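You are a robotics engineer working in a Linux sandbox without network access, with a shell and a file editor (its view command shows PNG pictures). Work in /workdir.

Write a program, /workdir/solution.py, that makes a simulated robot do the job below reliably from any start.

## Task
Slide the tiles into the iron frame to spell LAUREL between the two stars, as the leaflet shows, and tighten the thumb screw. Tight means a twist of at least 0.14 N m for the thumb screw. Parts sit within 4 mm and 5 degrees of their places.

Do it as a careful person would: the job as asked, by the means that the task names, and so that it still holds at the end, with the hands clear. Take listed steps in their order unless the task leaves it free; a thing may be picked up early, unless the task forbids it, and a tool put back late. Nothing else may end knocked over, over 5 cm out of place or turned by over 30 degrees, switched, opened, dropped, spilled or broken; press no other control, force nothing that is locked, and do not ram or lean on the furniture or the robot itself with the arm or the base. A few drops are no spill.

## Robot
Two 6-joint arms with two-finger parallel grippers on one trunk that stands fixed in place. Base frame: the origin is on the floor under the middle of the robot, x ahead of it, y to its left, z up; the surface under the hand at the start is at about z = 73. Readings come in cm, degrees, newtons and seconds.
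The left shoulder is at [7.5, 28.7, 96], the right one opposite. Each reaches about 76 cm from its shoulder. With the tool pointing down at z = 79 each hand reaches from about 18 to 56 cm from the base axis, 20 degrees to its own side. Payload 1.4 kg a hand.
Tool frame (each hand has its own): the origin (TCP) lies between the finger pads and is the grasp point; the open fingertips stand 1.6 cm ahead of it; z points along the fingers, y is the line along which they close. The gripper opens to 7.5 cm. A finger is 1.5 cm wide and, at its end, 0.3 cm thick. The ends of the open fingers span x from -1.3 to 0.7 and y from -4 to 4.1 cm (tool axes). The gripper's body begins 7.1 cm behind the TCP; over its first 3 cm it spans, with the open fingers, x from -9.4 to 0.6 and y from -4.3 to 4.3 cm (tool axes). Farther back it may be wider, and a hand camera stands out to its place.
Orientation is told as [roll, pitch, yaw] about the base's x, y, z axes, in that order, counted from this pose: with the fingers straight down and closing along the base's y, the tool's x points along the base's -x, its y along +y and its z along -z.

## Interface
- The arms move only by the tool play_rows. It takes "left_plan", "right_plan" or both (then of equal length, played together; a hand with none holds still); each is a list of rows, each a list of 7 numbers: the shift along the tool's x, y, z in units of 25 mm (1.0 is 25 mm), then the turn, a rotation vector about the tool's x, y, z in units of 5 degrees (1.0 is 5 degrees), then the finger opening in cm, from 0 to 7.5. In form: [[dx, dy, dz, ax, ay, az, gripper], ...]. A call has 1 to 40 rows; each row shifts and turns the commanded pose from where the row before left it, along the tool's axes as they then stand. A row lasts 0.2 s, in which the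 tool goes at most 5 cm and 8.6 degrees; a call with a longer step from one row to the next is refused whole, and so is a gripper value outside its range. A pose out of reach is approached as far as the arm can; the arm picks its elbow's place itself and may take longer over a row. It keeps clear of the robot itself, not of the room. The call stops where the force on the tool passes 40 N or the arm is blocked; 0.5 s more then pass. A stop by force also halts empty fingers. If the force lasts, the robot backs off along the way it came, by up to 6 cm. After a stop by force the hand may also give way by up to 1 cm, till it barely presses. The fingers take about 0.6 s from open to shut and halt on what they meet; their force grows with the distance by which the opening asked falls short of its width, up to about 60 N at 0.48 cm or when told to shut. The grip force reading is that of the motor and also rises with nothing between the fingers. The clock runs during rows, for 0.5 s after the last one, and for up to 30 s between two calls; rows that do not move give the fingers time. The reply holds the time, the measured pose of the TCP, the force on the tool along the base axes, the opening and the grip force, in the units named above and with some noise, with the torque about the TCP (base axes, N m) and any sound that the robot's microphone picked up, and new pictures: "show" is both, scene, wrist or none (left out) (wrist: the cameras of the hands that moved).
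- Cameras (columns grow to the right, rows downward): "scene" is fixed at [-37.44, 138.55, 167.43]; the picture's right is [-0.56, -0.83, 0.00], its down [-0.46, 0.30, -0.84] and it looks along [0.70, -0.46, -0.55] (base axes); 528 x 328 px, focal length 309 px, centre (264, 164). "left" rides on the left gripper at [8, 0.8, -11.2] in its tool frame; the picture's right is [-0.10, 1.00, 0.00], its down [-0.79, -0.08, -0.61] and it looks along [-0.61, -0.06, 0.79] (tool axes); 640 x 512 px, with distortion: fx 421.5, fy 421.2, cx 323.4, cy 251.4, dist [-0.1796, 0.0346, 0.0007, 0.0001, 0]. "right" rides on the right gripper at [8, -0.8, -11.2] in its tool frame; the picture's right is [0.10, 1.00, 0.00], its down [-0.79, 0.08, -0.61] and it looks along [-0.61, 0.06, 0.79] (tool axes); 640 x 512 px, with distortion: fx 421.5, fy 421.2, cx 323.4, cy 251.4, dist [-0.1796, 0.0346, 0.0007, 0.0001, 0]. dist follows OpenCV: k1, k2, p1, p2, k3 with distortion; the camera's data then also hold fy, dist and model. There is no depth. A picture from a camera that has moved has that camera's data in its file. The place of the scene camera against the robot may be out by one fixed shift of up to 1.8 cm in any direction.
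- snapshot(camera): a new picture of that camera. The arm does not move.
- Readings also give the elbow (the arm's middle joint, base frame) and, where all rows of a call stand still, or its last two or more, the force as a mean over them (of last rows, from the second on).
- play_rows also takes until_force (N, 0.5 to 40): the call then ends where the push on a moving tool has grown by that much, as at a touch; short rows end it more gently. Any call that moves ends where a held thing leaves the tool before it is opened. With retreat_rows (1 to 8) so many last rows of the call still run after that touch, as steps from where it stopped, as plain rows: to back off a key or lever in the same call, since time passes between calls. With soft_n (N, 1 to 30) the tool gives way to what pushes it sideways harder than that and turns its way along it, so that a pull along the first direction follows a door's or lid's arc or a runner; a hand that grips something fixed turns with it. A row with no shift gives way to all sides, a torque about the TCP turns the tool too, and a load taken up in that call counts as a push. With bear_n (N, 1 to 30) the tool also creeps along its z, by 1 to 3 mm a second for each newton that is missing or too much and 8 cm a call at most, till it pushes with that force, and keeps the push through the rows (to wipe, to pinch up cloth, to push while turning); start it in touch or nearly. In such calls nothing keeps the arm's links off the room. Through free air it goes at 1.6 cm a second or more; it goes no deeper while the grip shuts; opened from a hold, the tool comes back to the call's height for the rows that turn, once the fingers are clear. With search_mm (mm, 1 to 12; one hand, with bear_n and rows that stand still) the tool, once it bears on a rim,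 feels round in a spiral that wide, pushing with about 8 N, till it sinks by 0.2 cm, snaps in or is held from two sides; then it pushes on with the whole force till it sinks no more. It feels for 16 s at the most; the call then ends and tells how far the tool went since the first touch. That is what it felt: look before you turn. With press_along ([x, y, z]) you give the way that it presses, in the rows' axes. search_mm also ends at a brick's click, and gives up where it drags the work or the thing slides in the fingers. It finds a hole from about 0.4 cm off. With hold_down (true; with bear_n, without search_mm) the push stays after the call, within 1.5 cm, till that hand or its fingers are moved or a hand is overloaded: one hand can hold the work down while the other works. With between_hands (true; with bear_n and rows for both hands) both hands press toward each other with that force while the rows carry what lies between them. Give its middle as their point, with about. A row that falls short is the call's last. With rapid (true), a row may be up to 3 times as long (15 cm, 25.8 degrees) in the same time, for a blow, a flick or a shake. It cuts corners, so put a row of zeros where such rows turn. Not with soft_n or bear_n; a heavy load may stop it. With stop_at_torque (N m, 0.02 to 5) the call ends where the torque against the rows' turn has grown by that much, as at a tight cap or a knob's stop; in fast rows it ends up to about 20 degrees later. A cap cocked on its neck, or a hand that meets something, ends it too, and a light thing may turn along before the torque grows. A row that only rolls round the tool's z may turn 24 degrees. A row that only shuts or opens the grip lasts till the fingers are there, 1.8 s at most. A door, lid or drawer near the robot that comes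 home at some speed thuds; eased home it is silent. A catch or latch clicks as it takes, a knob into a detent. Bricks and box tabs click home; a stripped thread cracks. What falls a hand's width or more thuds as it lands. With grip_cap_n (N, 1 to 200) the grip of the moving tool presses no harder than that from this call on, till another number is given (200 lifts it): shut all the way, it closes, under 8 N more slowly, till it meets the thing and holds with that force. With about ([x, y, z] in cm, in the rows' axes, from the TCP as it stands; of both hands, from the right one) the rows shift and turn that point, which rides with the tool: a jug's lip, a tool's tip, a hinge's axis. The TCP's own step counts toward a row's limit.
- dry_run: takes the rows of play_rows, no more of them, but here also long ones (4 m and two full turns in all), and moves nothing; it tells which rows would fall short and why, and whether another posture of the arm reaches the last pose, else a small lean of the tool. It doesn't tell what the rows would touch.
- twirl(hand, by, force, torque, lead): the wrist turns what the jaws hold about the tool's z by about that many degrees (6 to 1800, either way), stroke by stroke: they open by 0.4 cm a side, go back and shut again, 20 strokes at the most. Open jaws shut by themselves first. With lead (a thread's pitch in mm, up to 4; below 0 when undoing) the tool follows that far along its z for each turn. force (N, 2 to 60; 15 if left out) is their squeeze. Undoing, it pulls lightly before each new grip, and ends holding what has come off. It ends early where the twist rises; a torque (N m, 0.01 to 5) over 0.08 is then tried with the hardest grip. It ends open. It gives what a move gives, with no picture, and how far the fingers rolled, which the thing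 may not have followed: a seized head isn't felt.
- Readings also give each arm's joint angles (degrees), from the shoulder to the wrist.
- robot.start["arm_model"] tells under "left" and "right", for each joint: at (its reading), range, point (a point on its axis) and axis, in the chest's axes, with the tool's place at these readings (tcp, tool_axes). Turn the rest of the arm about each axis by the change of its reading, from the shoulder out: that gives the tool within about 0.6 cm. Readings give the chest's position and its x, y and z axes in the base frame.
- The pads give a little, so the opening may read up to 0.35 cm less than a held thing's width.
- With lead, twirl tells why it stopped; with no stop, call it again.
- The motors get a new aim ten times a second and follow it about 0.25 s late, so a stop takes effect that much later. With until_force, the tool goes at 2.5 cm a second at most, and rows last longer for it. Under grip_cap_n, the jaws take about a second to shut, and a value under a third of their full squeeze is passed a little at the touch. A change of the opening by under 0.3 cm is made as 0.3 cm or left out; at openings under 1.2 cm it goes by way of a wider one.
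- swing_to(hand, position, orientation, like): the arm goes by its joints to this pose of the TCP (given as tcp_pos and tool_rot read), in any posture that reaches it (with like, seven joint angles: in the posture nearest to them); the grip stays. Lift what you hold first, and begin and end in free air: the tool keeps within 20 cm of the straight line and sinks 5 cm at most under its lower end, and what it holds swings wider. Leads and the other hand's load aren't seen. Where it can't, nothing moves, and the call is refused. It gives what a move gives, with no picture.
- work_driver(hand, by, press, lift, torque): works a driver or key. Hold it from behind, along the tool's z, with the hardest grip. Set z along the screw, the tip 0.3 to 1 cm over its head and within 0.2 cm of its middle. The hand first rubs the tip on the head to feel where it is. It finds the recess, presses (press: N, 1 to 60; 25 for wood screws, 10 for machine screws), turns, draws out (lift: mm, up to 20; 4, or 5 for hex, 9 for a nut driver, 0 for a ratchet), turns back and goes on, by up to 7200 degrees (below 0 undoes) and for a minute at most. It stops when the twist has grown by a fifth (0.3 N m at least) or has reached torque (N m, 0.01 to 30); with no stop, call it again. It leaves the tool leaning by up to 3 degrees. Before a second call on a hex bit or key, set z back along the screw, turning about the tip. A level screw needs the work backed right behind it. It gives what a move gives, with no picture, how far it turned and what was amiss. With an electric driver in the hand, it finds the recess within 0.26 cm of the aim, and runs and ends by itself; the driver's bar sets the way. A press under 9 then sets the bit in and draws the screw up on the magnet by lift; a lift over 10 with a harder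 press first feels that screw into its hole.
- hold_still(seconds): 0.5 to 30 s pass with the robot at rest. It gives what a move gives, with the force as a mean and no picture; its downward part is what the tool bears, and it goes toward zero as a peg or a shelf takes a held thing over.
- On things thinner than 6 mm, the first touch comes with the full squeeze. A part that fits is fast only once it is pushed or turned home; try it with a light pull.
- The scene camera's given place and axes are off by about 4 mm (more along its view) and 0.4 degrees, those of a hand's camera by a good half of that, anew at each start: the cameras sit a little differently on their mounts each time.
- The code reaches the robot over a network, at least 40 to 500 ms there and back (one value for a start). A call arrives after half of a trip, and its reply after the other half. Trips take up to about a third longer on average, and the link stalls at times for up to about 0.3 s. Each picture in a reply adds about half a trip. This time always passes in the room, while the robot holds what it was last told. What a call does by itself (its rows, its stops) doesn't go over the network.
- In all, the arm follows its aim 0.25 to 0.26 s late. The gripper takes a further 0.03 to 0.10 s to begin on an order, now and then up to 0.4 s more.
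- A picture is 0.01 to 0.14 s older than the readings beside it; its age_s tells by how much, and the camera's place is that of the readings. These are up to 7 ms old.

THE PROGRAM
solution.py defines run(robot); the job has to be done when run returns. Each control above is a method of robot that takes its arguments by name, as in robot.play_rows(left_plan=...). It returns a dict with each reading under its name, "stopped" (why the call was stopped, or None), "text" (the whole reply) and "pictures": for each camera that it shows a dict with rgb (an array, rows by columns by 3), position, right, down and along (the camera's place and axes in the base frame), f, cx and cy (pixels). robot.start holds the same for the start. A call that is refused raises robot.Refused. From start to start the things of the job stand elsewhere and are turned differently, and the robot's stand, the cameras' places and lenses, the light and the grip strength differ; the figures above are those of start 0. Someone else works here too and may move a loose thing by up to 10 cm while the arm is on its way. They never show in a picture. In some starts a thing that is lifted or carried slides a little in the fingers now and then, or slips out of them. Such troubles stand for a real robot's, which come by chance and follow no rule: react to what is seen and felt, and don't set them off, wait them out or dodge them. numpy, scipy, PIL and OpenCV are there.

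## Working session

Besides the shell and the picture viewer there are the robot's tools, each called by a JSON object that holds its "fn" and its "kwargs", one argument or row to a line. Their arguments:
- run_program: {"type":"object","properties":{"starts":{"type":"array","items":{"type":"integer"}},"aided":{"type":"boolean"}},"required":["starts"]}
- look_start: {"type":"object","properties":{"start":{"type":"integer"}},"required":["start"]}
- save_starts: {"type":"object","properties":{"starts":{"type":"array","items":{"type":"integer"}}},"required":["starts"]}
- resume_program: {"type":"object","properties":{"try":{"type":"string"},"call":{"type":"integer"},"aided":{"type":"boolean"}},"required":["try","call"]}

Start 0 reads:
t: 0.0
left_tcp_pos: [25.6, 9.21, 101.53]
left_tool_rot: [-0.5, 0.1, -0.2]
left_wrist_force: [-0.7, -0.1, 0.2]
left_torque: [-0.02, -0.03, 0.01]
left_width: 7.51
left_grip_force: 0.2
left_joint angles: [40.7, 10.2, 0.0, 85.4, 84.1, 89.6, 40.5]
left_elbow: [11.1, 25.6, 122.0]
right_tcp_pos: [26.87, -45.72, 96.05]
right_tool_rot: [-0.5, 0.1, -0.1]
right_wrist_force: [0.0, 0.2, -0.4]
right_torque: [0.01, -0.01, -0.03]
right_width: 7.51
right_grip_force: 0.0
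right_joint angles: [-31.6, 5.6, 0.0, 103.2, 71.0, 90.5, -31.5]
right_elbow: [9.9, -32.41, 122.31]
chest position: [0.01, -0.02, 95.98]
chest axes: [[1.0, -0.0004, 0.0], [0.0004, 1.0, 0.0], [0.0, 0.0, 1.0]]
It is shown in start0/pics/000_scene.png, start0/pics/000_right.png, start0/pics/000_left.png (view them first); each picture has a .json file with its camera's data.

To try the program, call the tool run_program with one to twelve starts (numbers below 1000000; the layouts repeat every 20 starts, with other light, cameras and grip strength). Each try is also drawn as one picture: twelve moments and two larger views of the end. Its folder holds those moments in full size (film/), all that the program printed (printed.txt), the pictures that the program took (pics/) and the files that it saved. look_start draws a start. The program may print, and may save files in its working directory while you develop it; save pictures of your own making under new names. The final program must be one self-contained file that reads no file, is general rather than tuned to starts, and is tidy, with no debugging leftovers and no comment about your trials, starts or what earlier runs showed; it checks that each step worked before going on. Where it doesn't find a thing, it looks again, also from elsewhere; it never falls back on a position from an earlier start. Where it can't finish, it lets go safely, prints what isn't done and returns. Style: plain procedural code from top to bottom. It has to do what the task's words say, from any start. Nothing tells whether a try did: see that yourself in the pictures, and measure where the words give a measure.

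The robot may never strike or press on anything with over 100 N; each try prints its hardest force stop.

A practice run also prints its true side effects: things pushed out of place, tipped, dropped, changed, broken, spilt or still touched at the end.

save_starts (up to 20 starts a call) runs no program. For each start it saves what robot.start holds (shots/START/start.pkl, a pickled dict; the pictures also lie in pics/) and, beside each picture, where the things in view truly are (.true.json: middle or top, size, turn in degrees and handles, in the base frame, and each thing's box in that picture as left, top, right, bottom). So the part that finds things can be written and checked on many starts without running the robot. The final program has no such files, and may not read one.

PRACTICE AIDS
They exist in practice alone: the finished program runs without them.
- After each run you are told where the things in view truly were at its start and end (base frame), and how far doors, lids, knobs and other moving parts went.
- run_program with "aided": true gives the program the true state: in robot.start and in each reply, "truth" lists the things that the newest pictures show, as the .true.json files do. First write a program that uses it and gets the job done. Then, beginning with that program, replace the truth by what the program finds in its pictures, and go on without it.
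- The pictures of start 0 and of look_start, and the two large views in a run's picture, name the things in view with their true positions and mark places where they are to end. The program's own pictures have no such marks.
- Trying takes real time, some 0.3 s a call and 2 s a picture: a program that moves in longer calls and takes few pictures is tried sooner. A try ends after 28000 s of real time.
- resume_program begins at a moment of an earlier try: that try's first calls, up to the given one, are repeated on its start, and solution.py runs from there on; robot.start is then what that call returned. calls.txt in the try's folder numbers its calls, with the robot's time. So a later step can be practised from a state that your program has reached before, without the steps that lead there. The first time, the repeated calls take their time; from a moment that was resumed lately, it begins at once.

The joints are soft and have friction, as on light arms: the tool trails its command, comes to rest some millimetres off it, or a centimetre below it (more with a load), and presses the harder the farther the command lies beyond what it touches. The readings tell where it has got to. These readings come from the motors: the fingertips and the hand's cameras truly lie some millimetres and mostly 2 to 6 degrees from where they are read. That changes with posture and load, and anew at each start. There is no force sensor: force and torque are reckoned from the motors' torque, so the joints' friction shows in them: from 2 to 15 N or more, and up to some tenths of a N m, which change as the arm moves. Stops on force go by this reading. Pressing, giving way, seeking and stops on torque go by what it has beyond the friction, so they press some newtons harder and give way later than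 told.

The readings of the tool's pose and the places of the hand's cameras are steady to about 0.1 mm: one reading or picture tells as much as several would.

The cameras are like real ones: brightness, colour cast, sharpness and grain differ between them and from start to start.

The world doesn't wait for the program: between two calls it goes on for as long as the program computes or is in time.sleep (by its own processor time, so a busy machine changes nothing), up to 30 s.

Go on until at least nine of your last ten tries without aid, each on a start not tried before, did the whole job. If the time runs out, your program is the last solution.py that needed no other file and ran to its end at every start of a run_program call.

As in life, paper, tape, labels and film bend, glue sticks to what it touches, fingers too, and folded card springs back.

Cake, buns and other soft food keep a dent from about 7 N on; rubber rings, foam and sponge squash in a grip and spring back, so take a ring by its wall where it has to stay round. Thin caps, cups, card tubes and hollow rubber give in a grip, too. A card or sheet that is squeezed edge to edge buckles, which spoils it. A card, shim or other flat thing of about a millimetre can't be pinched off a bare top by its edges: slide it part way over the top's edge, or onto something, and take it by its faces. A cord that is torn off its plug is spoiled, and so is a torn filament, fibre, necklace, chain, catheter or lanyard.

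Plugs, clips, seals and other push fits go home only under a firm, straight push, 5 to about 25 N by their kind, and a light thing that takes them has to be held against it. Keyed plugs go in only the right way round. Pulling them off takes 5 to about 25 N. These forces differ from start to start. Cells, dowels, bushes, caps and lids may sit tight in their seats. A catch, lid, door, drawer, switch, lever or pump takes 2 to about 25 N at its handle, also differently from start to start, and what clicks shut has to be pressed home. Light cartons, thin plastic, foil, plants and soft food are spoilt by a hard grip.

```bash
cd /workdir; ls -laR . | head -50; cat start0/pics/*.json; nproc; free -g; python3 -c "import cv2, scipy, numpy; print(cv2.__version__, scipy.__version__, numpy.__version__)"; pip list 2>/dev/null
```

```text
.:
total 16
drwxr-xr-x  4 agent agent 4096 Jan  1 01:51 .
drwxr-xr-x 22 root  root  4096 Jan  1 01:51 ..
drwxr-xr-x  2 agent agent 4096 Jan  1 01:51 pics
drwxr-xr-x  3 agent agent 4096 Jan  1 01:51 start0

./pics:
total 8
drwxr-xr-x 2 agent agent 4096 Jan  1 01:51 .
drwxr-xr-x 4 agent agent 4096 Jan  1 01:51 ..

./start0:
total 12
drwxr-xr-x 3 agent agent 4096 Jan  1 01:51 .
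drwxr-xr-x 4 agent agent 4096 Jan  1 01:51 ..
drwxr-xr-x 2 agent agent 4096 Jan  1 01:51 pics

./start0/pics:
total 1208
drwxr-xr-x 2 agent agent   4096 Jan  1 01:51 .
drwxr-xr-x 3 agent agent   4096 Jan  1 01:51 ..
-rw-r--r-- 1 agent agent    273 Jan  1  1970 000_left.json
-rw-r--r-- 1 agent agent 420105 Jan  1  1970 000_left.png
-rw-r--r-- 1 agent agent    276 Jan  1  1970 000_right.json
-rw-r--r-- 1 agent agent 477450 Jan  1  1970 000_right.png
-rw-r--r-- 1 agent agent    198 Jan  1  1970 000_scene.json
-rw-r--r-- 1 agent agent 314440 Jan  1  1970 000_scene.png
{"position": [17.67, 10.0, 112.7], "right": [0.1018, 0.9948, -0.0078], "down": [0.787, -0.0757, 0.6123], "along": [0.6085, -0.0685, -0.7906], "f": 421.5, "cx": 323.4, "cy": 251.4, "fy": 421.2, "dist": [-0.1796, 0.0346, 0.0007, 0.0001, 0], "model": "radial", "age_s": 0.074}{"position": [18.88, -46.41, 107.24], "right": [-0.0946, 0.9954, -0.0087], "down": [0.7877, 0.0802, 0.6108], "along": [0.6087, 0.0509, -0.7918], "f": 421.5, "cx": 323.4, "cy": 251.4, "fy": 421.2, "dist": [-0.1796, 0.0346, 0.0007, 0.0001, 0], "model": "radial", "age_s": 0.078}{"position": [-37.44, 138.55, 167.43], "right": [-0.5555, -0.8315, 0.0], "down": [-0.4563, 0.3048, -0.836], "along": [0.6951, -0.4644, -0.5488], "f": 308.6, "cx": 264.0, "cy": 164.0, "age_s": 0.072}2
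               total        used        free      shared  buff/cache   available
Mem:               3           0           3           0           0           3
Swap:              0           0           0
4.12.0 1.16.1 2.3.5
```

View /workdir/start0/pics/000_scene.png

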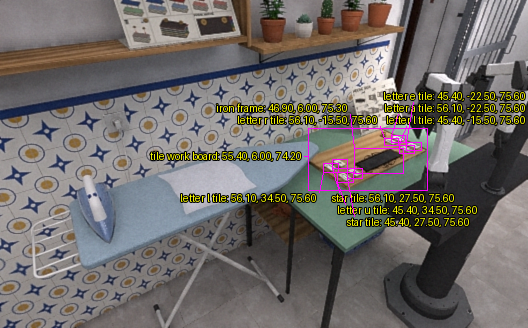

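View /workdir/start0/pics/000_right.png

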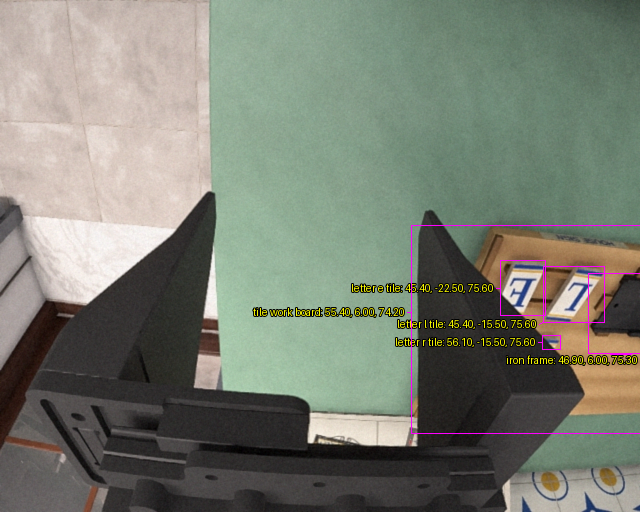

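View /workdir/start0/pics/000_left.png

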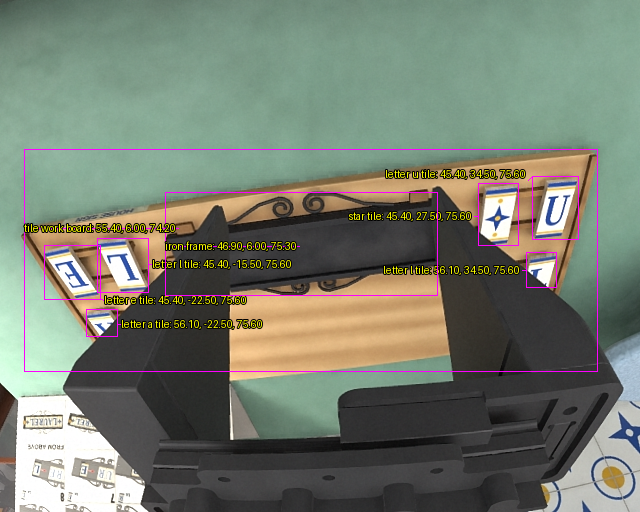

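{"fn": "save_starts", "kwargs": {
  "starts": [0,1,2,3,4,5,6,7,8,9,10,11,12,13,14,15,16,17,18,19]
}}

```text
shots/0: start.pkl, pics/000_scene.true.json, pics/000_right.true.json, pics/000_left.true.json
shots/1: start.pkl, pics/000_scene.true.json, pics/000_right.true.json, pics/000_left.true.json
shots/2: start.pkl, pics/000_scene.true.json, pics/000_right.true.json, pics/000_left.true.json
shots/3: start.pkl, pics/000_scene.true.json, pics/000_right.true.json, pics/000_left.true.json
shots/4: start.pkl, pics/000_scene.true.json, pics/000_right.true.json, pics/000_left.true.json
shots/5: start.pkl, pics/000_scene.true.json, pics/000_right.true.json, pics/000_left.true.json
shots/6: start.pkl, pics/000_scene.true.json, pics/000_right.true.json, pics/000_left.true.json
shots/7: start.pkl, pics/000_scene.true.json, pics/000_right.true.json, pics/000_left.true.json
shots/8: start.pkl, pics/000_scene.true.json, pics/000_right.true.json, pics/000_left.true.json
shots/9: start.pkl, pics/000_scene.true.json, pics/000_right.true.json, pics/000_left.true.json
shots/10: start.pkl, pics/000_scene.true.json, pics/000_right.true.json, pics/000_left.true.json
shots/11: start.pkl, pics/000_scene.true.json, pics/000_right.true.json, pics/000_left.true.json
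shots/12: start.pkl, pics/000_scene.true.json, pics/000_right.true.json, pics/000_left.true.json
shots/13: start.pkl, pics/000_scene.true.json, pics/000_right.true.json, pics/000_left.true.json
shots/14: start.pkl, pics/000_scene.true.json, pics/000_right.true.json, pics/000_left.true.json
shots/15: start.pkl, pics/000_scene.true.json, pics/000_right.true.json, pics/000_left.true.json
shots/16: start.pkl, pics/000_scene.true.json, pics/000_right.true.json, pics/000_left.true.json
shots/17: start.pkl, pics/000_scene.true.json, pics/000_right.true.json, pics/000_left.true.json
shots/18: start.pkl, pics/000_scene.true.json, pics/000_right.true.json, pics/000_left.true.json
shots/19: start.pkl, pics/000_scene.true.json, pics/000_right.true.json, pics/000_left.true.json
```

```bash
cd /workdir; ls shots/0 shots/0/pics; cat shots/0/pics/000_scene.true.json; echo; cat shots/0/pics/000_left.true.json; python3 -c "
import pickle
s=pickle.load(open('shots/0/start.pkl','rb'))
for k,v in s.items():
    if k=='pictures':
        for c,p in v.items():
            print(c,{a:(b if a!='rgb' else b.shape) for a,b in p.items()})
    else: print(k,repr(v))
"
```

```text
shots/0:
pics
start.pkl

shots/0/pics:
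000_left.json
000_left.png
000_left.true.json
000_right.json
000_right.png
000_right.true.json
000_scene.json
000_scene.png
000_scene.true.json
{"time_s": 0.0, "things": [{"name": "star tile", "centre": [56.1, 27.5, 75.6], "size": [3.5, 7.5, 0.7], "yaw": -88.0, "tilt": 0, "foot_top_z": [75.3, 76.0], "box": [332, 159, 347, 168]}, {"name": "letter l tile", "centre": [45.4, -15.5, 75.6], "size": [3.5, 7.5, 0.7], "yaw": -93.0, "tilt": 0, "foot_top_z": [75.3, 76.0], "box": [399, 145, 414, 153]}, {"name": "letter a tile", "centre": [56.1, -22.5, 75.6], "size": [3.5, 7.5, 0.7], "yaw": -89.0, "tilt": 0, "foot_top_z": [75.3, 76.0], "box": [391, 135, 405, 142]}, {"name": "letter u tile", "centre": [45.4, 34.5, 75.6], "size": [3.5, 7.5, 0.7], "yaw": 88.0, "tilt": 0, "foot_top_z": [75.3, 76.0], "box": [337, 172, 353, 182]}, {"name": "letter r tile", "centre": [56.1, -15.5, 75.6], "size": [3.5, 7.5, 0.7], "yaw": -92.0, "tilt": 0, "foot_top_z": [75.3, 76.0], "box": [384, 138, 398, 145]}, {"name": "letter e tile", "centre": [45.4, -22.5, 75.6], "size": [3.5, 7.5, 0.7], "yaw": -87.0, "tilt": 0, "foot_top_z": [75.3, 76.0], "box": [406, 142, 421, 150]}, {"name": "letter l tile", "centre": [56.1, 34.5, 75.6], "size": [3.5, 7.5, 0.7], "yaw": 91.0, "tilt": 0, "foot_top_z": [75.3, 76.0], "box": [323, 163, 338, 172]}, {"name": "star tile", "centre": [45.4, 27.5, 75.6], "size": [3.5, 7.5, 0.7], "yaw": -91.0, "tilt": 0, "foot_top_z": [75.3, 76.0], "box": [347, 168, 362, 178]}, {"name": "iron frame", "centre": [46.9, 6.0, 75.3], "size": [30.4, 14.7, 1.7], "yaw": -90.0, "tilt": 0, "foot_top_z": [74.5, 76.2], "box": [354, 148, 403, 173]}, {"name": "tile work board", "centre": [55.4, 6.0, 74.2], "size": [66.0, 32.0, 2.5], "yaw": -90.0, "tilt": 0, "foot_top_z": [73.0, 75.5], "box": [308, 128, 427, 190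]}]}
{"time_s": 0.0, "things": [{"name": "star tile", "centre": [56.1, 27.5, 75.6], "size": [3.5, 7.5, 0.7], "yaw": -88.0, "tilt": 0, "foot_top_z": [75.3, 76.0]}, {"name": "letter l tile", "centre": [45.4, -15.5, 75.6], "size": [3.5, 7.5, 0.7], "yaw": -93.0, "tilt": 0, "foot_top_z": [75.3, 76.0], "box": [97, 238, 148, 292]}, {"name": "letter a tile", "centre": [56.1, -22.5, 75.6], "size": [3.5, 7.5, 0.7], "yaw": -89.0, "tilt": 0, "foot_top_z": [75.3, 76.0], "box": [86, 309, 117, 336]}, {"name": "letter u tile", "centre": [45.4, 34.5, 75.6], "size": [3.5, 7.5, 0.7], "yaw": 88.0, "tilt": 0, "foot_top_z": [75.3, 76.0], "box": [532, 176, 578, 239]}, {"name": "letter r tile", "centre": [56.1, -15.5, 75.6], "size": [3.5, 7.5, 0.7], "yaw": -92.0, "tilt": 0, "foot_top_z": [75.3, 76.0]}, {"name": "letter e tile", "centre": [45.4, -22.5, 75.6], "size": [3.5, 7.5, 0.7], "yaw": -87.0, "tilt": 0, "foot_top_z": [75.3, 76.0], "box": [44, 245, 100, 299]}, {"name": "letter l tile", "centre": [56.1, 34.5, 75.6], "size": [3.5, 7.5, 0.7], "yaw": 91.0, "tilt": 0, "foot_top_z": [75.3, 76.0], "box": [526, 252, 556, 287]}, {"name": "star tile", "centre": [45.4, 27.5, 75.6], "size": [3.5, 7.5, 0.7], "yaw": -91.0, "tilt": 0, "foot_top_z": [75.3, 76.0], "box": [478, 183, 518, 245]}, {"name": "iron frame", "centre": [46.9, 6.0, 75.3], "size": [30.4, 14.7, 1.7], "yaw": -90.0, "tilt": 0, "foot_top_z": [74.5, 76.2], "box": [165, 192, 437, 295]}, {"name": "tile work board", "centre": [55.4, 6.0, 74.2], "size": [66.0, 32.0, 2.5], "yaw": -90.0, "tilt": 0, "foot_top_z": [73.0, 75.5], "box": [24, 149, 597, 371]}]}stopped None
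text 't: 0.0\nleft_tcp_pos: [25.6, 9.21, 101.53]\nleft_tool_rot: [-0.5, 0.1, -0.2]\nleft_wrist_force: [-0.7, -0.1, 0.2]\nleft_torque: [-0.02, -0.03, 0.01]\nleft_width: 7.51\nleft_grip_force: 0.2\nleft_joint angles: [40.7, 10.2, 0.0, 85.4, 84.1, 89.6, 40.5]\nleft_elbow: [11.1, 25.6, 122.0]\nright_tcp_pos: [26.87, -45.72, 96.05]\nright_tool_rot: [-0.5, 0.1, -0.1]\nright_wrist_force: [0.0, 0.2, -0.4]\nright_torque: [0.01, -0.01, -0.03]\nright_width: 7.51\nright_grip_force: 0.0\nright_joint angles: [-31.6, 5.6, 0.0, 103.2, 71.0, 90.5, -31.5]\nright_elbow: [9.9, -32.41, 122.31]\nchest position: [0.01, -0.02, 95.98]\nchest axes: [[1.0, -0.0004, 0.0], [0.0004, 1.0, 0.0], [0.0, 0.0, 1.0]]'
t 0.0
left_tcp_pos [25.6, 9.21, 101.53]
left_tool_rot [-0.5, 0.1, -0.2]
left_wrist_force [-0.7, -0.1, 0.2]
left_torque [-0.02, -0.03, 0.01]
left_width 7.51
left_grip_force 0.2
left_joint angles [40.7, 10.2, 0.0, 85.4, 84.1, 89.6, 40.5]
left_elbow [11.1, 25.6, 122.0]
right_tcp_pos [26.87, -45.72, 96.05]
right_tool_rot [-0.5, 0.1, -0.1]
right_wrist_force [0.0, 0.2, -0.4]
right_torque [0.01, -0.01, -0.03]
right_width 7.51
right_grip_force 0.0
right_joint angles [-31.6, 5.6, 0.0, 103.2, 71.0, 90.5, -31.5]
right_elbow [9.9, -32.41, 122.31]
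chest position [0.01, -0.02, 95.98]
chest axes [[1.0, -0.0004, 0.0], [0.0004, 1.0, 0.0], [0.0, 0.0, 1.0]]
scene {'position': array([-37.44, 138.55, 167.43]), 'right': array([-0.5555, -0.8315,  0.    ]), 'down': array([-0.4563,  0.3048, -0.836 ]), 'along': array([ 0.6951, -0.4644, -0.5488]), 'f': 308.6, 'cx': 264.0, 'cy': 164.0, 'age_s': 0.072, 'rgb': (328, 528, 3)}
right {'position': array([ 18.88, -46.41, 107.24]), 'right': array([-0.0946,  0.9954, -0.0087]), 'down': array([0.7877, 0.0802, 0.6108]), 'along': array([ 0.6087,  0.0509, -0.7918]), 'f': 421.5, 'cx': 323.4, 'cy': 251.4, 'fy': 421.2, 'dist': array([-1.796e-01,  3.460e-02,  7.000e-04,  1.000e-04,  0.000e+00]), 'model': 'radial', 'age_s': 0.078, 'rgb': (512, 640, 3)}
left {'position': array([ 17.67,  10.  , 112.7 ]), 'right': array([ 0.1018,  0.9948, -0.0078]), 'down': array([ 0.787 , -0.0757,  0.6123]), 'along': array([ 0.6085, -0.0685, -0.7906]), 'f': 421.5, 'cx': 323.4, 'cy': 251.4, 'fy': 421.2, 'dist': array([-1.796e-01,  3.460e-02,  7.000e-04,  1.000e-04,  0.000e+00]), 'model': 'radial', 'age_s': 0.074, 'rgb': (512, 640, 3)}
arm_model {'left': {'at': [40.71, 10.21, 0.0, 85.4, 84.12, 89.59, 40.53], 'range': [[-148.0, 173.0], [-88.0, 118.0], [0.0, 0.0], [2.0, 175.0], [-88.0, 88.0], [2.0, 178.0], [-118.0, 118.0]], 'point': [[6.0, 30.0, -4.09], [7.51, 28.69, 0.0], [7.51, 28.69, 0.0], [11.06, 25.64, 25.98], [29.99, 9.35, 29.56], [33.01, 6.76, 22.18], [30.01, 9.3, 18.63]], 'axis': [[0.0, 0.0, -1.0], [0.6522, 0.758, 0.0], [0.0, 0.0, 0.0], [0.6522, 0.758, 0.0], [0.6522, 0.758, 0.0], [0.758, -0.6522, 0.0046], [0.0011, 0.0084, 1.0]], 'slides': [False, False, False, False, False, False, False], 'tcp': [25.6, 9.21, 5.53], 'tool_axes': [[-1.0, 0.0031, 0.0011], [0.0031, 1.0, -0.0084], [-0.0011, -0.0084, -1.0]]}, 'right':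 {'at': [-31.58, 5.58, 0.0, 103.16, 71.03, 90.5, -31.47], 'range': [[-148.0, 173.0], [-88.0, 118.0], [0.0, 0.0], [2.0, 175.0], [-88.0, 88.0], [2.0, 178.0], [-118.0, 118.0]], 'point': [[6.0, -30.0, -4.09], [7.71, -31.05, 0.0], [7.71, -31.05, 0.0], [9.89, -32.39, 26.27], [31.3, -45.55, 24.08], [34.69, -47.64, 16.7], [31.32, -45.6, 13.15]], 'axis': [[0.0, 0.0, 1.0], [0.5238, 0.8519, 0.0], [0.0, 0.0, 0.0], [0.5238, 0.8519, 0.0], [0.5238, 0.8519, 0.0], [-0.8519, 0.5238, -0.0038], [-0.0013, -0.0094, -1.0]], 'slides': [False, False, False, False, False, False, False], 'tcp': [26.9, -45.72, 0.06], 'tool_axes': [[-1.0, 0.0021, 0.0013], [0.0021, 1.0, -0.0094], [-0.0013, -0.0094, -1.0]]}}
```

```bash
cd /workdir; python3 -c "
import pickle,json
for i in range(20):
    s=pickle.load(open(f'shots/{i}/start.pkl','rb'))
    T={}
    print('---',i,s['left_tcp_pos'],s['left_tool_rot'],s['right_tcp_pos'],s['right_tool_rot'],s['chest position'],s['pictures']['scene']['position'],s['pictures']['scene']['f'],s['pictures']['left']['f'])
    t=json.load(open(f'shots/{i}/pics/000_scene.true.json'))['things']
    for x in t: print('   ',x['name'],x['centre'],x['size'],x['yaw'],{k:v for k,v in x.items() if k not in('name','centre','size','yaw','tilt','foot_top_z','box')})
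"
python3 -c "
from PIL import Image
for cam,sz in (('scene',(528,328)),('left',(480,384)),('right',(480,384))):
  for b in range(2):
    W=Image.new('RGB',(sz[0]*4,sz[1]*3))
    for i in range(10):
        W.paste(Image.open(f'/workdir/shots/{i+10*b}/pics/000_{cam}.png').resize(sz),(sz[0]*(i%4),sz[1]*(i//4)))
    W.save(f'/tmp/m_{cam}{b}.png')
"
```

```text
--- 0 [25.6, 9.21, 101.53] [-0.5, 0.1, -0.2] [26.87, -45.72, 96.05] [-0.5, 0.1, -0.1] [0.01, -0.02, 95.98] [-37.44 138.55 167.43] 308.6 421.5
    star tile [56.1, 27.5, 75.6] [3.5, 7.5, 0.7] -88.0 {}
    letter l tile [45.4, -15.5, 75.6] [3.5, 7.5, 0.7] -93.0 {}
    letter a tile [56.1, -22.5, 75.6] [3.5, 7.5, 0.7] -89.0 {}
    letter u tile [45.4, 34.5, 75.6] [3.5, 7.5, 0.7] 88.0 {}
    letter r tile [56.1, -15.5, 75.6] [3.5, 7.5, 0.7] -92.0 {}
    letter e tile [45.4, -22.5, 75.6] [3.5, 7.5, 0.7] -87.0 {}
    letter l tile [56.1, 34.5, 75.6] [3.5, 7.5, 0.7] 91.0 {}
    star tile [45.4, 27.5, 75.6] [3.5, 7.5, 0.7] -91.0 {}
    iron frame [46.9, 6.0, 75.3] [30.4, 14.7, 1.7] -90.0 {}
    tile work board [55.4, 6.0, 74.2] [66.0, 32.0, 2.5] -90.0 {}
--- 1 [29.88, 14.83, 102.25] [-0.4, 0.1, 0.0] [28.11, -43.67, 98.32] [-0.6, 0.0, -0.2] [0.01, 0.01, 96.02] [-13.98 149.86 182.79] 351.8 421.5
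    star tile [56.1, 32.5, 75.6] [3.5, 7.5, 0.7] -88.0 {}
    letter l tile [45.4, -10.5, 75.6] [3.5, 7.5, 0.7] -93.0 {}
    letter a tile [56.1, -17.5, 75.6] [3.5, 7.5, 0.7] -89.0 {}
    letter u tile [45.4, 39.5, 75.6] [3.5, 7.5, 0.7] 88.0 {}
    letter r tile [56.1, -10.5, 75.6] [3.5, 7.5, 0.7] -92.0 {}
    letter e tile [45.4, -17.5, 75.6] [3.5, 7.5, 0.7] -87.0 {}
    letter l tile [56.1, 39.5, 75.6] [3.5, 7.5, 0.7] 91.0 {}
    star tile [45.4, 32.5, 75.6] [3.5, 7.5, 0.7] -91.0 {}
    iron frame [46.9, 11.0, 75.3] [30.4, 14.7, 1.7] -90.0 {}
    tile work board [55.4, 11.0, 74.2] [66.0, 32.0, 2.5] -90.0 {}
--- 2 [30.35, 13.84, 98.81] [-0.4, 0.0, -0.1] [26.97, -45.73, 98.99] [-0.5, 0.0, -0.3] [0.01, -0.0, 95.99] [  5.98  26.6  229.15] 320.0 421.5
    star tile [56.1, 27.5, 75.6] [3.5, 7.5, 0.7] -88.0 {}
    letter l tile [45.4, -15.5, 75.6] [3.5, 7.5, 0.7] -93.0 {}
    letter a tile [56.1, -22.5, 75.6] [3.5, 7.5, 0.7] -89.0 {}
    letter u tile [45.4, 34.5, 75.6] [3.5, 7.5, 0.7] 88.0 {}
    letter r tile [56.1, -15.5, 75.6] [3.5, 7.5, 0.7] -92.0 {}
    letter e tile [45.4, -22.5, 75.6] [3.5, 7.5, 0.7] -87.0 {}
    letter l tile [56.1, 34.5, 75.6] [3.5, 7.5, 0.7] 91.0 {}
    star tile [45.4, 27.5, 75.6] [3.5, 7.5, 0.7] -91.0 {}
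    iron frame [46.9, 6.0, 75.3] [30.4, 14.7, 1.7] -90.0 {}
    tile work board [55.4, 6.0, 74.2] [66.0, 32.0, 2.5] -90.0 {}
--- 3 [25.78, 47.19, 99.48] [0.7, 0.1, 0.1] [26.71, -45.5, 101.94] [-0.7, 0.1, -0.3] [-0.02, 0.0, 96.0] [  4.8   20.12 226.31] 317.2 421.5
    star tile [56.1, 27.5, 75.6] [3.5, 7.5, 0.7] -88.0 {}
    letter l tile [45.4, -15.5, 75.6] [3.5, 7.5, 0.7] -93.0 {}
    letter a tile [56.1, -22.5, 75.6] [3.5, 7.5, 0.7] -89.0 {}
    letter u tile [45.4, 34.5, 75.6] [3.5, 7.5, 0.7] 88.0 {}
    letter r tile [56.1, -15.5, 75.6] [3.5, 7.5, 0.7] -92.0 {}
    letter e tile [45.4, -22.5, 75.6] [3.5, 7.5, 0.7] -87.0 {}
    letter l tile [56.1, 34.5, 75.6] [3.5, 7.5, 0.7] 91.0 {}
    star tile [45.4, 27.5, 75.6] [3.5, 7.5, 0.7] -91.0 {}
--- 4 [25.78, 47.15, 101.49] [0.7, 0.1, 0.2] [26.66, -45.5, 96.01] [-0.1, 0.5, 0.0] [-0.01, -0.01, 96.0] [ -5.01  57.08 226.23] 301.6 421.5
    star tile [56.1, 27.5, 75.6] [3.5, 7.5, 0.7] -88.0 {}
    letter l tile [45.4, -15.5, 75.6] [3.5, 7.5, 0.7] -93.0 {}
    letter a tile [56.1, -22.5, 75.6] [3.5, 7.5, 0.7] -89.0 {}
    letter u tile [45.4, 34.5, 75.6] [3.5, 7.5, 0.7] 88.0 {}
    letter r tile [56.1, -15.5, 75.6] [3.5, 7.5, 0.7] -92.0 {}
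    letter e tile [45.4, -22.5, 75.6] [3.5, 7.5, 0.7] -87.0 {}
    letter l tile [56.1, 34.5, 75.6] [3.5, 7.5, 0.7] 91.0 {}
    star tile [45.4, 27.5, 75.6] [3.5, 7.5, 0.7] -91.0 {}
--- 5 [25.6, 46.82, 102.37] [0.7, -0.1, 0.1] [26.76, -45.49, 102.07] [-0.7, 0.0, -0.2] [0.01, -0.01, 96.0] [ -2.95  51.29 227.15] 292.2 421.5
    star tile [56.1, 27.5, 75.6] [3.5, 7.5, 0.7] -88.0 {}
    letter l tile [45.4, -15.5, 75.6] [3.5, 7.5, 0.7] -93.0 {}
    letter a tile [56.1, -22.5, 75.6] [3.5, 7.5, 0.7] -89.0 {}
    letter u tile [45.4, 34.5, 75.6] [3.5, 7.5, 0.7] 88.0 {}
    letter r tile [56.1, -15.5, 75.6] [3.5, 7.5, 0.7] -92.0 {}
    letter e tile [45.4, -22.5, 75.6] [3.5, 7.5, 0.7] -87.0 {}
    letter l tile [56.1, 34.5, 75.6] [3.5, 7.5, 0.7] 91.0 {}
    star tile [45.4, 27.5, 75.6] [3.5, 7.5, 0.7] -91.0 {}
--- 6 [31.07, 12.05, 96.29] [-0.3, -0.1, -0.2] [26.93, -45.8, 98.86] [-0.7, 0.1, -0.2] [0.0, -0.01, 95.99] [-74.38 -77.52 121.52] 450.6 421.5
    star tile [56.1, 27.5, 75.6] [3.5, 7.5, 0.7] -88.0 {}
    letter l tile [45.4, -15.5, 75.6] [3.5, 7.5, 0.7] -93.0 {}
    letter a tile [56.1, -22.5, 75.6] [3.5, 7.5, 0.7] -89.0 {}
    letter u tile [45.4, 34.5, 75.6] [3.5, 7.5, 0.7] 88.0 {}
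    letter r tile [56.1, -15.5, 75.6] [3.5, 7.5, 0.7] -92.0 {}
    letter e tile [45.4, -22.5, 75.6] [3.5, 7.5, 0.7] -87.0 {}
    letter l tile [56.1, 34.5, 75.6] [3.5, 7.5, 0.7] 91.0 {}
    star tile [45.4, 27.5, 75.6] [3.5, 7.5, 0.7] -91.0 {}
    thumb screw [64.4, -19.0, 76.1] [2.8, 2.8, 2.4] -90.0 {}
    iron frame [46.9, 6.0, 75.3] [30.4, 14.7, 1.7] -90.0 {}
    tile work board [55.4, 6.0, 74.2] [66.0, 32.0, 2.5] -90.0 {}
--- 7 [28.69, 16.98, 98.54] [-0.5, -0.1, 0.0] [28.01, -43.57, 95.84] [-0.6, 0.1, -0.2] [-0.01, -0.01, 95.99] [ -0.64  47.31 229.47] 308.3 421.5
    star tile [56.1, 32.5, 75.6] [3.5, 7.5, 0.7] -88.0 {}
    letter l tile [45.4, -10.5, 75.6] [3.5, 7.5, 0.7] -93.0 {}
    letter a tile [56.1, -17.5, 75.6] [3.5, 7.5, 0.7] -89.0 {}
    letter u tile [45.4, 39.5, 75.6] [3.5, 7.5, 0.7] 88.0 {}
    letter r tile [56.1, -10.5, 75.6] [3.5, 7.5, 0.7] -92.0 {}
    letter e tile [45.4, -17.5, 75.6] [3.5, 7.5, 0.7] -87.0 {}
    letter l tile [56.1, 39.5, 75.6] [3.5, 7.5, 0.7] 91.0 {}
    star tile [45.4, 32.5, 75.6] [3.5, 7.5, 0.7] -91.0 {}
    iron frame [46.9, 11.0, 75.3] [30.4, 14.7, 1.7] -90.0 {}
    tile work board [55.4, 11.0, 74.2] [66.0, 32.0, 2.5] -90.0 {}
--- 8 [33.96, 20.12, 98.38] [-0.5, -0.2, 0.1] [27.92, -43.7, 95.98] [-0.4, 0.8, -0.1] [0.01, 0.02, 96.01] [  4.    25.59 227.92] 317.4 421.5
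    star tile [56.1, 32.5, 75.6] [3.5, 7.5, 0.7] -88.0 {}
    letter l tile [45.4, -10.5, 75.6] [3.5, 7.5, 0.7] -93.0 {}
    letter a tile [56.1, -17.5, 75.6] [3.5, 7.5, 0.7] -89.0 {}
    letter u tile [45.4, 39.5, 75.6] [3.5, 7.5, 0.7] 88.0 {}
    letter r tile [56.1, -10.5, 75.6] [3.5, 7.5, 0.7] -92.0 {}
    letter e tile [45.4, -17.5, 75.6] [3.5, 7.5, 0.7] -87.0 {}
    letter l tile [56.1, 39.5, 75.6] [3.5, 7.5, 0.7] 91.0 {}
    star tile [45.4, 32.5, 75.6] [3.5, 7.5, 0.7] -91.0 {}
    iron frame [46.9, 11.0, 75.3] [30.4, 14.7, 1.7] -90.0 {}
    tile work board [55.4, 11.0, 74.2] [66.0, 32.0, 2.5] -90.0 {}
--- 9 [28.56, 17.13, 99.63] [0.8, 0.5, -0.3] [27.93, -43.52, 96.03] [-0.5, 0.2, -0.2] [0.01, 0.01, 96.0] [  5.66  24.8  228.3 ] 319.1 421.5
    star tile [56.1, 32.5, 75.6] [3.5, 7.5, 0.7] -88.0 {}
    letter l tile [45.4, -10.5, 75.6] [3.5, 7.5, 0.7] -93.0 {}
    letter a tile [56.1, -17.5, 75.6] [3.5, 7.5, 0.7] -89.0 {}
    letter u tile [45.4, 39.5, 75.6] [3.5, 7.5, 0.7] 88.0 {}
    letter r tile [56.1, -10.5, 75.6] [3.5, 7.5, 0.7] -92.0 {}
    letter e tile [45.4, -17.5, 75.6] [3.5, 7.5, 0.7] -87.0 {}
    letter l tile [56.1, 39.5, 75.6] [3.5, 7.5, 0.7] 91.0 {}
    star tile [45.4, 32.5, 75.6] [3.5, 7.5, 0.7] -91.0 {}
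    iron frame [46.9, 11.0, 75.3] [30.4, 14.7, 1.7] -90.0 {}
    tile work board [55.4, 11.0, 74.2] [66.0, 32.0, 2.5] -90.0 {}
--- 10 [25.71, 47.12, 98.95] [0.6, 0.1, 0.3] [26.84, -45.58, 96.19] [-0.6, 0.0, -0.2] [0.01, -0.01, 96.01] [ -1.92 -30.47 201.67] 325.7 421.5
    star tile [56.1, 27.5, 75.6] [3.5, 7.5, 0.7] -88.0 {}
    letter l tile [45.4, -15.5, 75.6] [3.5, 7.5, 0.7] -93.0 {}
    letter a tile [56.1, -22.5, 75.6] [3.5, 7.5, 0.7] -89.0 {}
    letter u tile [45.4, 34.5, 75.6] [3.5, 7.5, 0.7] 88.0 {}
    letter r tile [56.1, -15.5, 75.6] [3.5, 7.5, 0.7] -92.0 {}
    letter e tile [45.4, -22.5, 75.6] [3.5, 7.5, 0.7] -87.0 {}
    letter l tile [56.1, 34.5, 75.6] [3.5, 7.5, 0.7] 91.0 {}
    star tile [45.4, 27.5, 75.6] [3.5, 7.5, 0.7] -91.0 {}
    thumb screw [64.4, -19.0, 76.1] [2.8, 2.8, 2.4] -90.0 {}
--- 11 [25.81, 47.28, 96.18] [0.3, 0.4, 0.0] [26.9, -45.6, 96.09] [-0.3, -0.1, -0.3] [-0.02, -0.0, 96.03] [ -0.9  -68.38 218.63] 305.6 421.5
    star tile [56.1, 27.5, 75.6] [3.5, 7.5, 0.7] -88.0 {}
    letter l tile [45.4, -15.5, 75.6] [3.5, 7.5, 0.7] -93.0 {}
    letter a tile [56.1, -22.5, 75.6] [3.5, 7.5, 0.7] -89.0 {}
    letter u tile [45.4, 34.5, 75.6] [3.5, 7.5, 0.7] 88.0 {}
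    letter r tile [56.1, -15.5, 75.6] [3.5, 7.5, 0.7] -92.0 {}
    letter e tile [45.4, -22.5, 75.6] [3.5, 7.5, 0.7] -87.0 {}
    letter l tile [56.1, 34.5, 75.6] [3.5, 7.5, 0.7] 91.0 {}
    star tile [45.4, 27.5, 75.6] [3.5, 7.5, 0.7] -91.0 {}
--- 12 [27.15, 45.2, 96.14] [0.5, 0.2, 0.3] [25.31, -47.38, 96.08] [-0.5, 0.2, -0.1] [-0.01, -0.0, 96.0] [-25.63 -52.24 224.03] 432.1 421.5
    star tile [56.1, 22.5, 75.6] [3.5, 7.5, 0.7] -88.0 {}
    letter l tile [45.4, -20.5, 75.6] [3.5, 7.5, 0.7] -93.0 {}
    letter a tile [56.1, -27.5, 75.6] [3.5, 7.5, 0.7] -89.0 {}
    letter u tile [45.4, 29.5, 75.6] [3.5, 7.5, 0.7] 88.0 {}
    letter r tile [56.1, -20.5, 75.6] [3.5, 7.5, 0.7] -92.0 {}
    letter e tile [45.4, -27.5, 75.6] [3.5, 7.5, 0.7] -87.0 {}
    letter l tile [56.1, 29.5, 75.6] [3.5, 7.5, 0.7] 91.0 {}
    star tile [45.4, 22.5, 75.6] [3.5, 7.5, 0.7] -91.0 {}
    thumb screw [64.4, -24.0, 76.1] [2.8, 2.8, 2.4] -90.0 {}
--- 13 [24.35, 48.92, 99.39] [0.3, -0.1, 0.0] [28.21, -43.96, 96.06] [-0.6, 0.2, -0.2] [-0.01, 0.0, 96.03] [ -3.97  51.51 228.29] 304.1 421.5
    star tile [56.1, 32.5, 75.6] [3.5, 7.5, 0.7] -88.0 {}
    letter l tile [45.4, -10.5, 75.6] [3.5, 7.5, 0.7] -93.0 {}
    letter a tile [56.1, -17.5, 75.6] [3.5, 7.5, 0.7] -89.0 {}
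    letter u tile [45.4, 39.5, 75.6] [3.5, 7.5, 0.7] 88.0 {}
    letter r tile [56.1, -10.5, 75.6] [3.5, 7.5, 0.7] -92.0 {}
    letter e tile [45.4, -17.5, 75.6] [3.5, 7.5, 0.7] -87.0 {}
    letter l tile [56.1, 39.5, 75.6] [3.5, 7.5, 0.7] 91.0 {}
    star tile [45.4, 32.5, 75.6] [3.5, 7.5, 0.7] -91.0 {}
--- 14 [25.79, 46.99, 96.39] [0.7, 0.0, 0.5] [26.84, -45.66, 96.08] [-0.6, 0.1, -0.1] [0.02, 0.0, 95.99] [ -4.82  46.5  227.12] 307.8 421.5
    star tile [56.1, 27.5, 75.6] [3.5, 7.5, 0.7] -88.0 {}
    letter l tile [45.4, -15.5, 75.6] [3.5, 7.5, 0.7] -93.0 {}
    letter a tile [56.1, -22.5, 75.6] [3.5, 7.5, 0.7] -89.0 {}
    letter u tile [45.4, 34.5, 75.6] [3.5, 7.5, 0.7] 88.0 {}
    letter r tile [56.1, -15.5, 75.6] [3.5, 7.5, 0.7] -92.0 {}
    letter e tile [45.4, -22.5, 75.6] [3.5, 7.5, 0.7] -87.0 {}
    letter l tile [56.1, 34.5, 75.6] [3.5, 7.5, 0.7] 91.0 {}
    star tile [45.4, 27.5, 75.6] [3.5, 7.5, 0.7] -91.0 {}
--- 15 [26.41, 7.06, 100.11] [0.2, -0.3, -0.2] [34.02, -20.0, 96.24] [0.4, 0.0, -0.1] [0.0, 0.02, 96.0] [-121.86 -117.15  223.33] 450.6 421.5
    star tile [56.1, 22.5, 75.6] [3.5, 7.5, 0.7] -88.0 {}
    letter l tile [45.4, -20.5, 75.6] [3.5, 7.5, 0.7] -93.0 {}
    letter a tile [56.1, -27.5, 75.6] [3.5, 7.5, 0.7] -89.0 {}
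    letter u tile [45.4, 29.5, 75.6] [3.5, 7.5, 0.7] 88.0 {}
    letter r tile [56.1, -20.5, 75.6] [3.5, 7.5, 0.7] -92.0 {}
    letter e tile [45.4, -27.5, 75.6] [3.5, 7.5, 0.7] -87.0 {}
    letter l tile [56.1, 29.5, 75.6] [3.5, 7.5, 0.7] 91.0 {}
    star tile [45.4, 22.5, 75.6] [3.5, 7.5, 0.7] -91.0 {}
    thumb screw [64.4, -24.0, 76.1] [2.8, 2.8, 2.4] -90.0 {}
    iron frame [46.9, 1.0, 75.3] [30.4, 14.7, 1.7] -90.0 {}
    tile work board [55.4, 1.0, 74.2] [66.0, 32.0, 2.5] -90.0 {}
--- 16 [24.25, 49.03, 96.1] [0.7, 0.1, 0.2] [28.02, -43.62, 99.79] [-0.7, 0.0, -0.3] [0.02, -0.02, 96.02] [ -0.26 -52.96 177.99] 270.3 421.5
    star tile [56.1, 32.5, 75.6] [3.5, 7.5, 0.7] -88.0 {}
    letter l tile [45.4, -10.5, 75.6] [3.5, 7.5, 0.7] -93.0 {}
    letter a tile [56.1, -17.5, 75.6] [3.5, 7.5, 0.7] -89.0 {}
    letter u tile [45.4, 39.5, 75.6] [3.5, 7.5, 0.7] 88.0 {}
    letter r tile [56.1, -10.5, 75.6] [3.5, 7.5, 0.7] -92.0 {}
    letter e tile [45.4, -17.5, 75.6] [3.5, 7.5, 0.7] -87.0 {}
    letter l tile [56.1, 39.5, 75.6] [3.5, 7.5, 0.7] 91.0 {}
    star tile [45.4, 32.5, 75.6] [3.5, 7.5, 0.7] -91.0 {}
--- 17 [25.69, 46.98, 96.03] [0.5, 0.1, 0.1] [26.69, -45.48, 100.05] [-0.7, 0.1, -0.2] [0.02, -0.02, 96.02] [ 10.37 -35.73 202.83] 295.6 421.5
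    star tile [56.1, 27.5, 75.6] [3.5, 7.5, 0.7] -88.0 {}
    letter l tile [45.4, -15.5, 75.6] [3.5, 7.5, 0.7] -93.0 {}
    letter a tile [56.1, -22.5, 75.6] [3.5, 7.5, 0.7] -89.0 {}
    letter u tile [45.4, 34.5, 75.6] [3.5, 7.5, 0.7] 88.0 {}
    letter r tile [56.1, -15.5, 75.6] [3.5, 7.5, 0.7] -92.0 {}
    letter e tile [45.4, -22.5, 75.6] [3.5, 7.5, 0.7] -87.0 {}
    letter l tile [56.1, 34.5, 75.6] [3.5, 7.5, 0.7] 91.0 {}
    star tile [45.4, 27.5, 75.6] [3.5, 7.5, 0.7] -91.0 {}
    thumb screw [64.4, -19.0, 76.1] [2.8, 2.8, 2.4] -90.0 {}
--- 18 [24.21, 49.03, 96.18] [0.7, 0.3, 0.0] [28.15, -43.88, 96.07] [-0.5, 0.2, -0.3] [0.0, -0.0, 96.01] [ 17.64 -25.97 210.17] 278.4 421.5
    star tile [56.1, 32.5, 75.6] [3.5, 7.5, 0.7] -88.0 {}
    letter l tile [45.4, -10.5, 75.6] [3.5, 7.5, 0.7] -93.0 {}
    letter a tile [56.1, -17.5, 75.6] [3.5, 7.5, 0.7] -89.0 {}
    letter u tile [45.4, 39.5, 75.6] [3.5, 7.5, 0.7] 88.0 {}
    letter r tile [56.1, -10.5, 75.6] [3.5, 7.5, 0.7] -92.0 {}
    letter e tile [45.4, -17.5, 75.6] [3.5, 7.5, 0.7] -87.0 {}
    letter l tile [56.1, 39.5, 75.6] [3.5, 7.5, 0.7] 91.0 {}
    star tile [45.4, 32.5, 75.6] [3.5, 7.5, 0.7] -91.0 {}
    thumb screw [64.4, -14.0, 76.1] [2.8, 2.8, 2.4] -90.0 {}
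--- 19 [30.32, 13.45, 96.29] [-0.7, 0.2, -0.4] [26.88, -45.78, 96.13] [-0.8, 0.1, -0.2] [-0.01, -0.02, 96.0] [ 20.34 -35.68 205.96] 275.4 421.5
    star tile [56.1, 27.5, 75.6] [3.5, 7.5, 0.7] -88.0 {}
    letter l tile [45.4, -15.5, 75.6] [3.5, 7.5, 0.7] -93.0 {}
    letter a tile [56.1, -22.5, 75.6] [3.5, 7.5, 0.7] -89.0 {}
    letter u tile [45.4, 34.5, 75.6] [3.5, 7.5, 0.7] 88.0 {}
    letter r tile [56.1, -15.5, 75.6] [3.5, 7.5, 0.7] -92.0 {}
    letter e tile [45.4, -22.5, 75.6] [3.5, 7.5, 0.7] -87.0 {}
    letter l tile [56.1, 34.5, 75.6] [3.5, 7.5, 0.7] 91.0 {}
    star tile [45.4, 27.5, 75.6] [3.5, 7.5, 0.7] -91.0 {}
    thumb screw [64.4, -19.0, 76.1] [2.8, 2.8, 2.4] -90.0 {}
    iron frame [46.9, 6.0, 75.3] [30.4, 14.7, 1.7] -90.0 {}
    tile work board [55.4, 6.0, 74.2] [66.0, 32.0, 2.5] -90.0 {}
```

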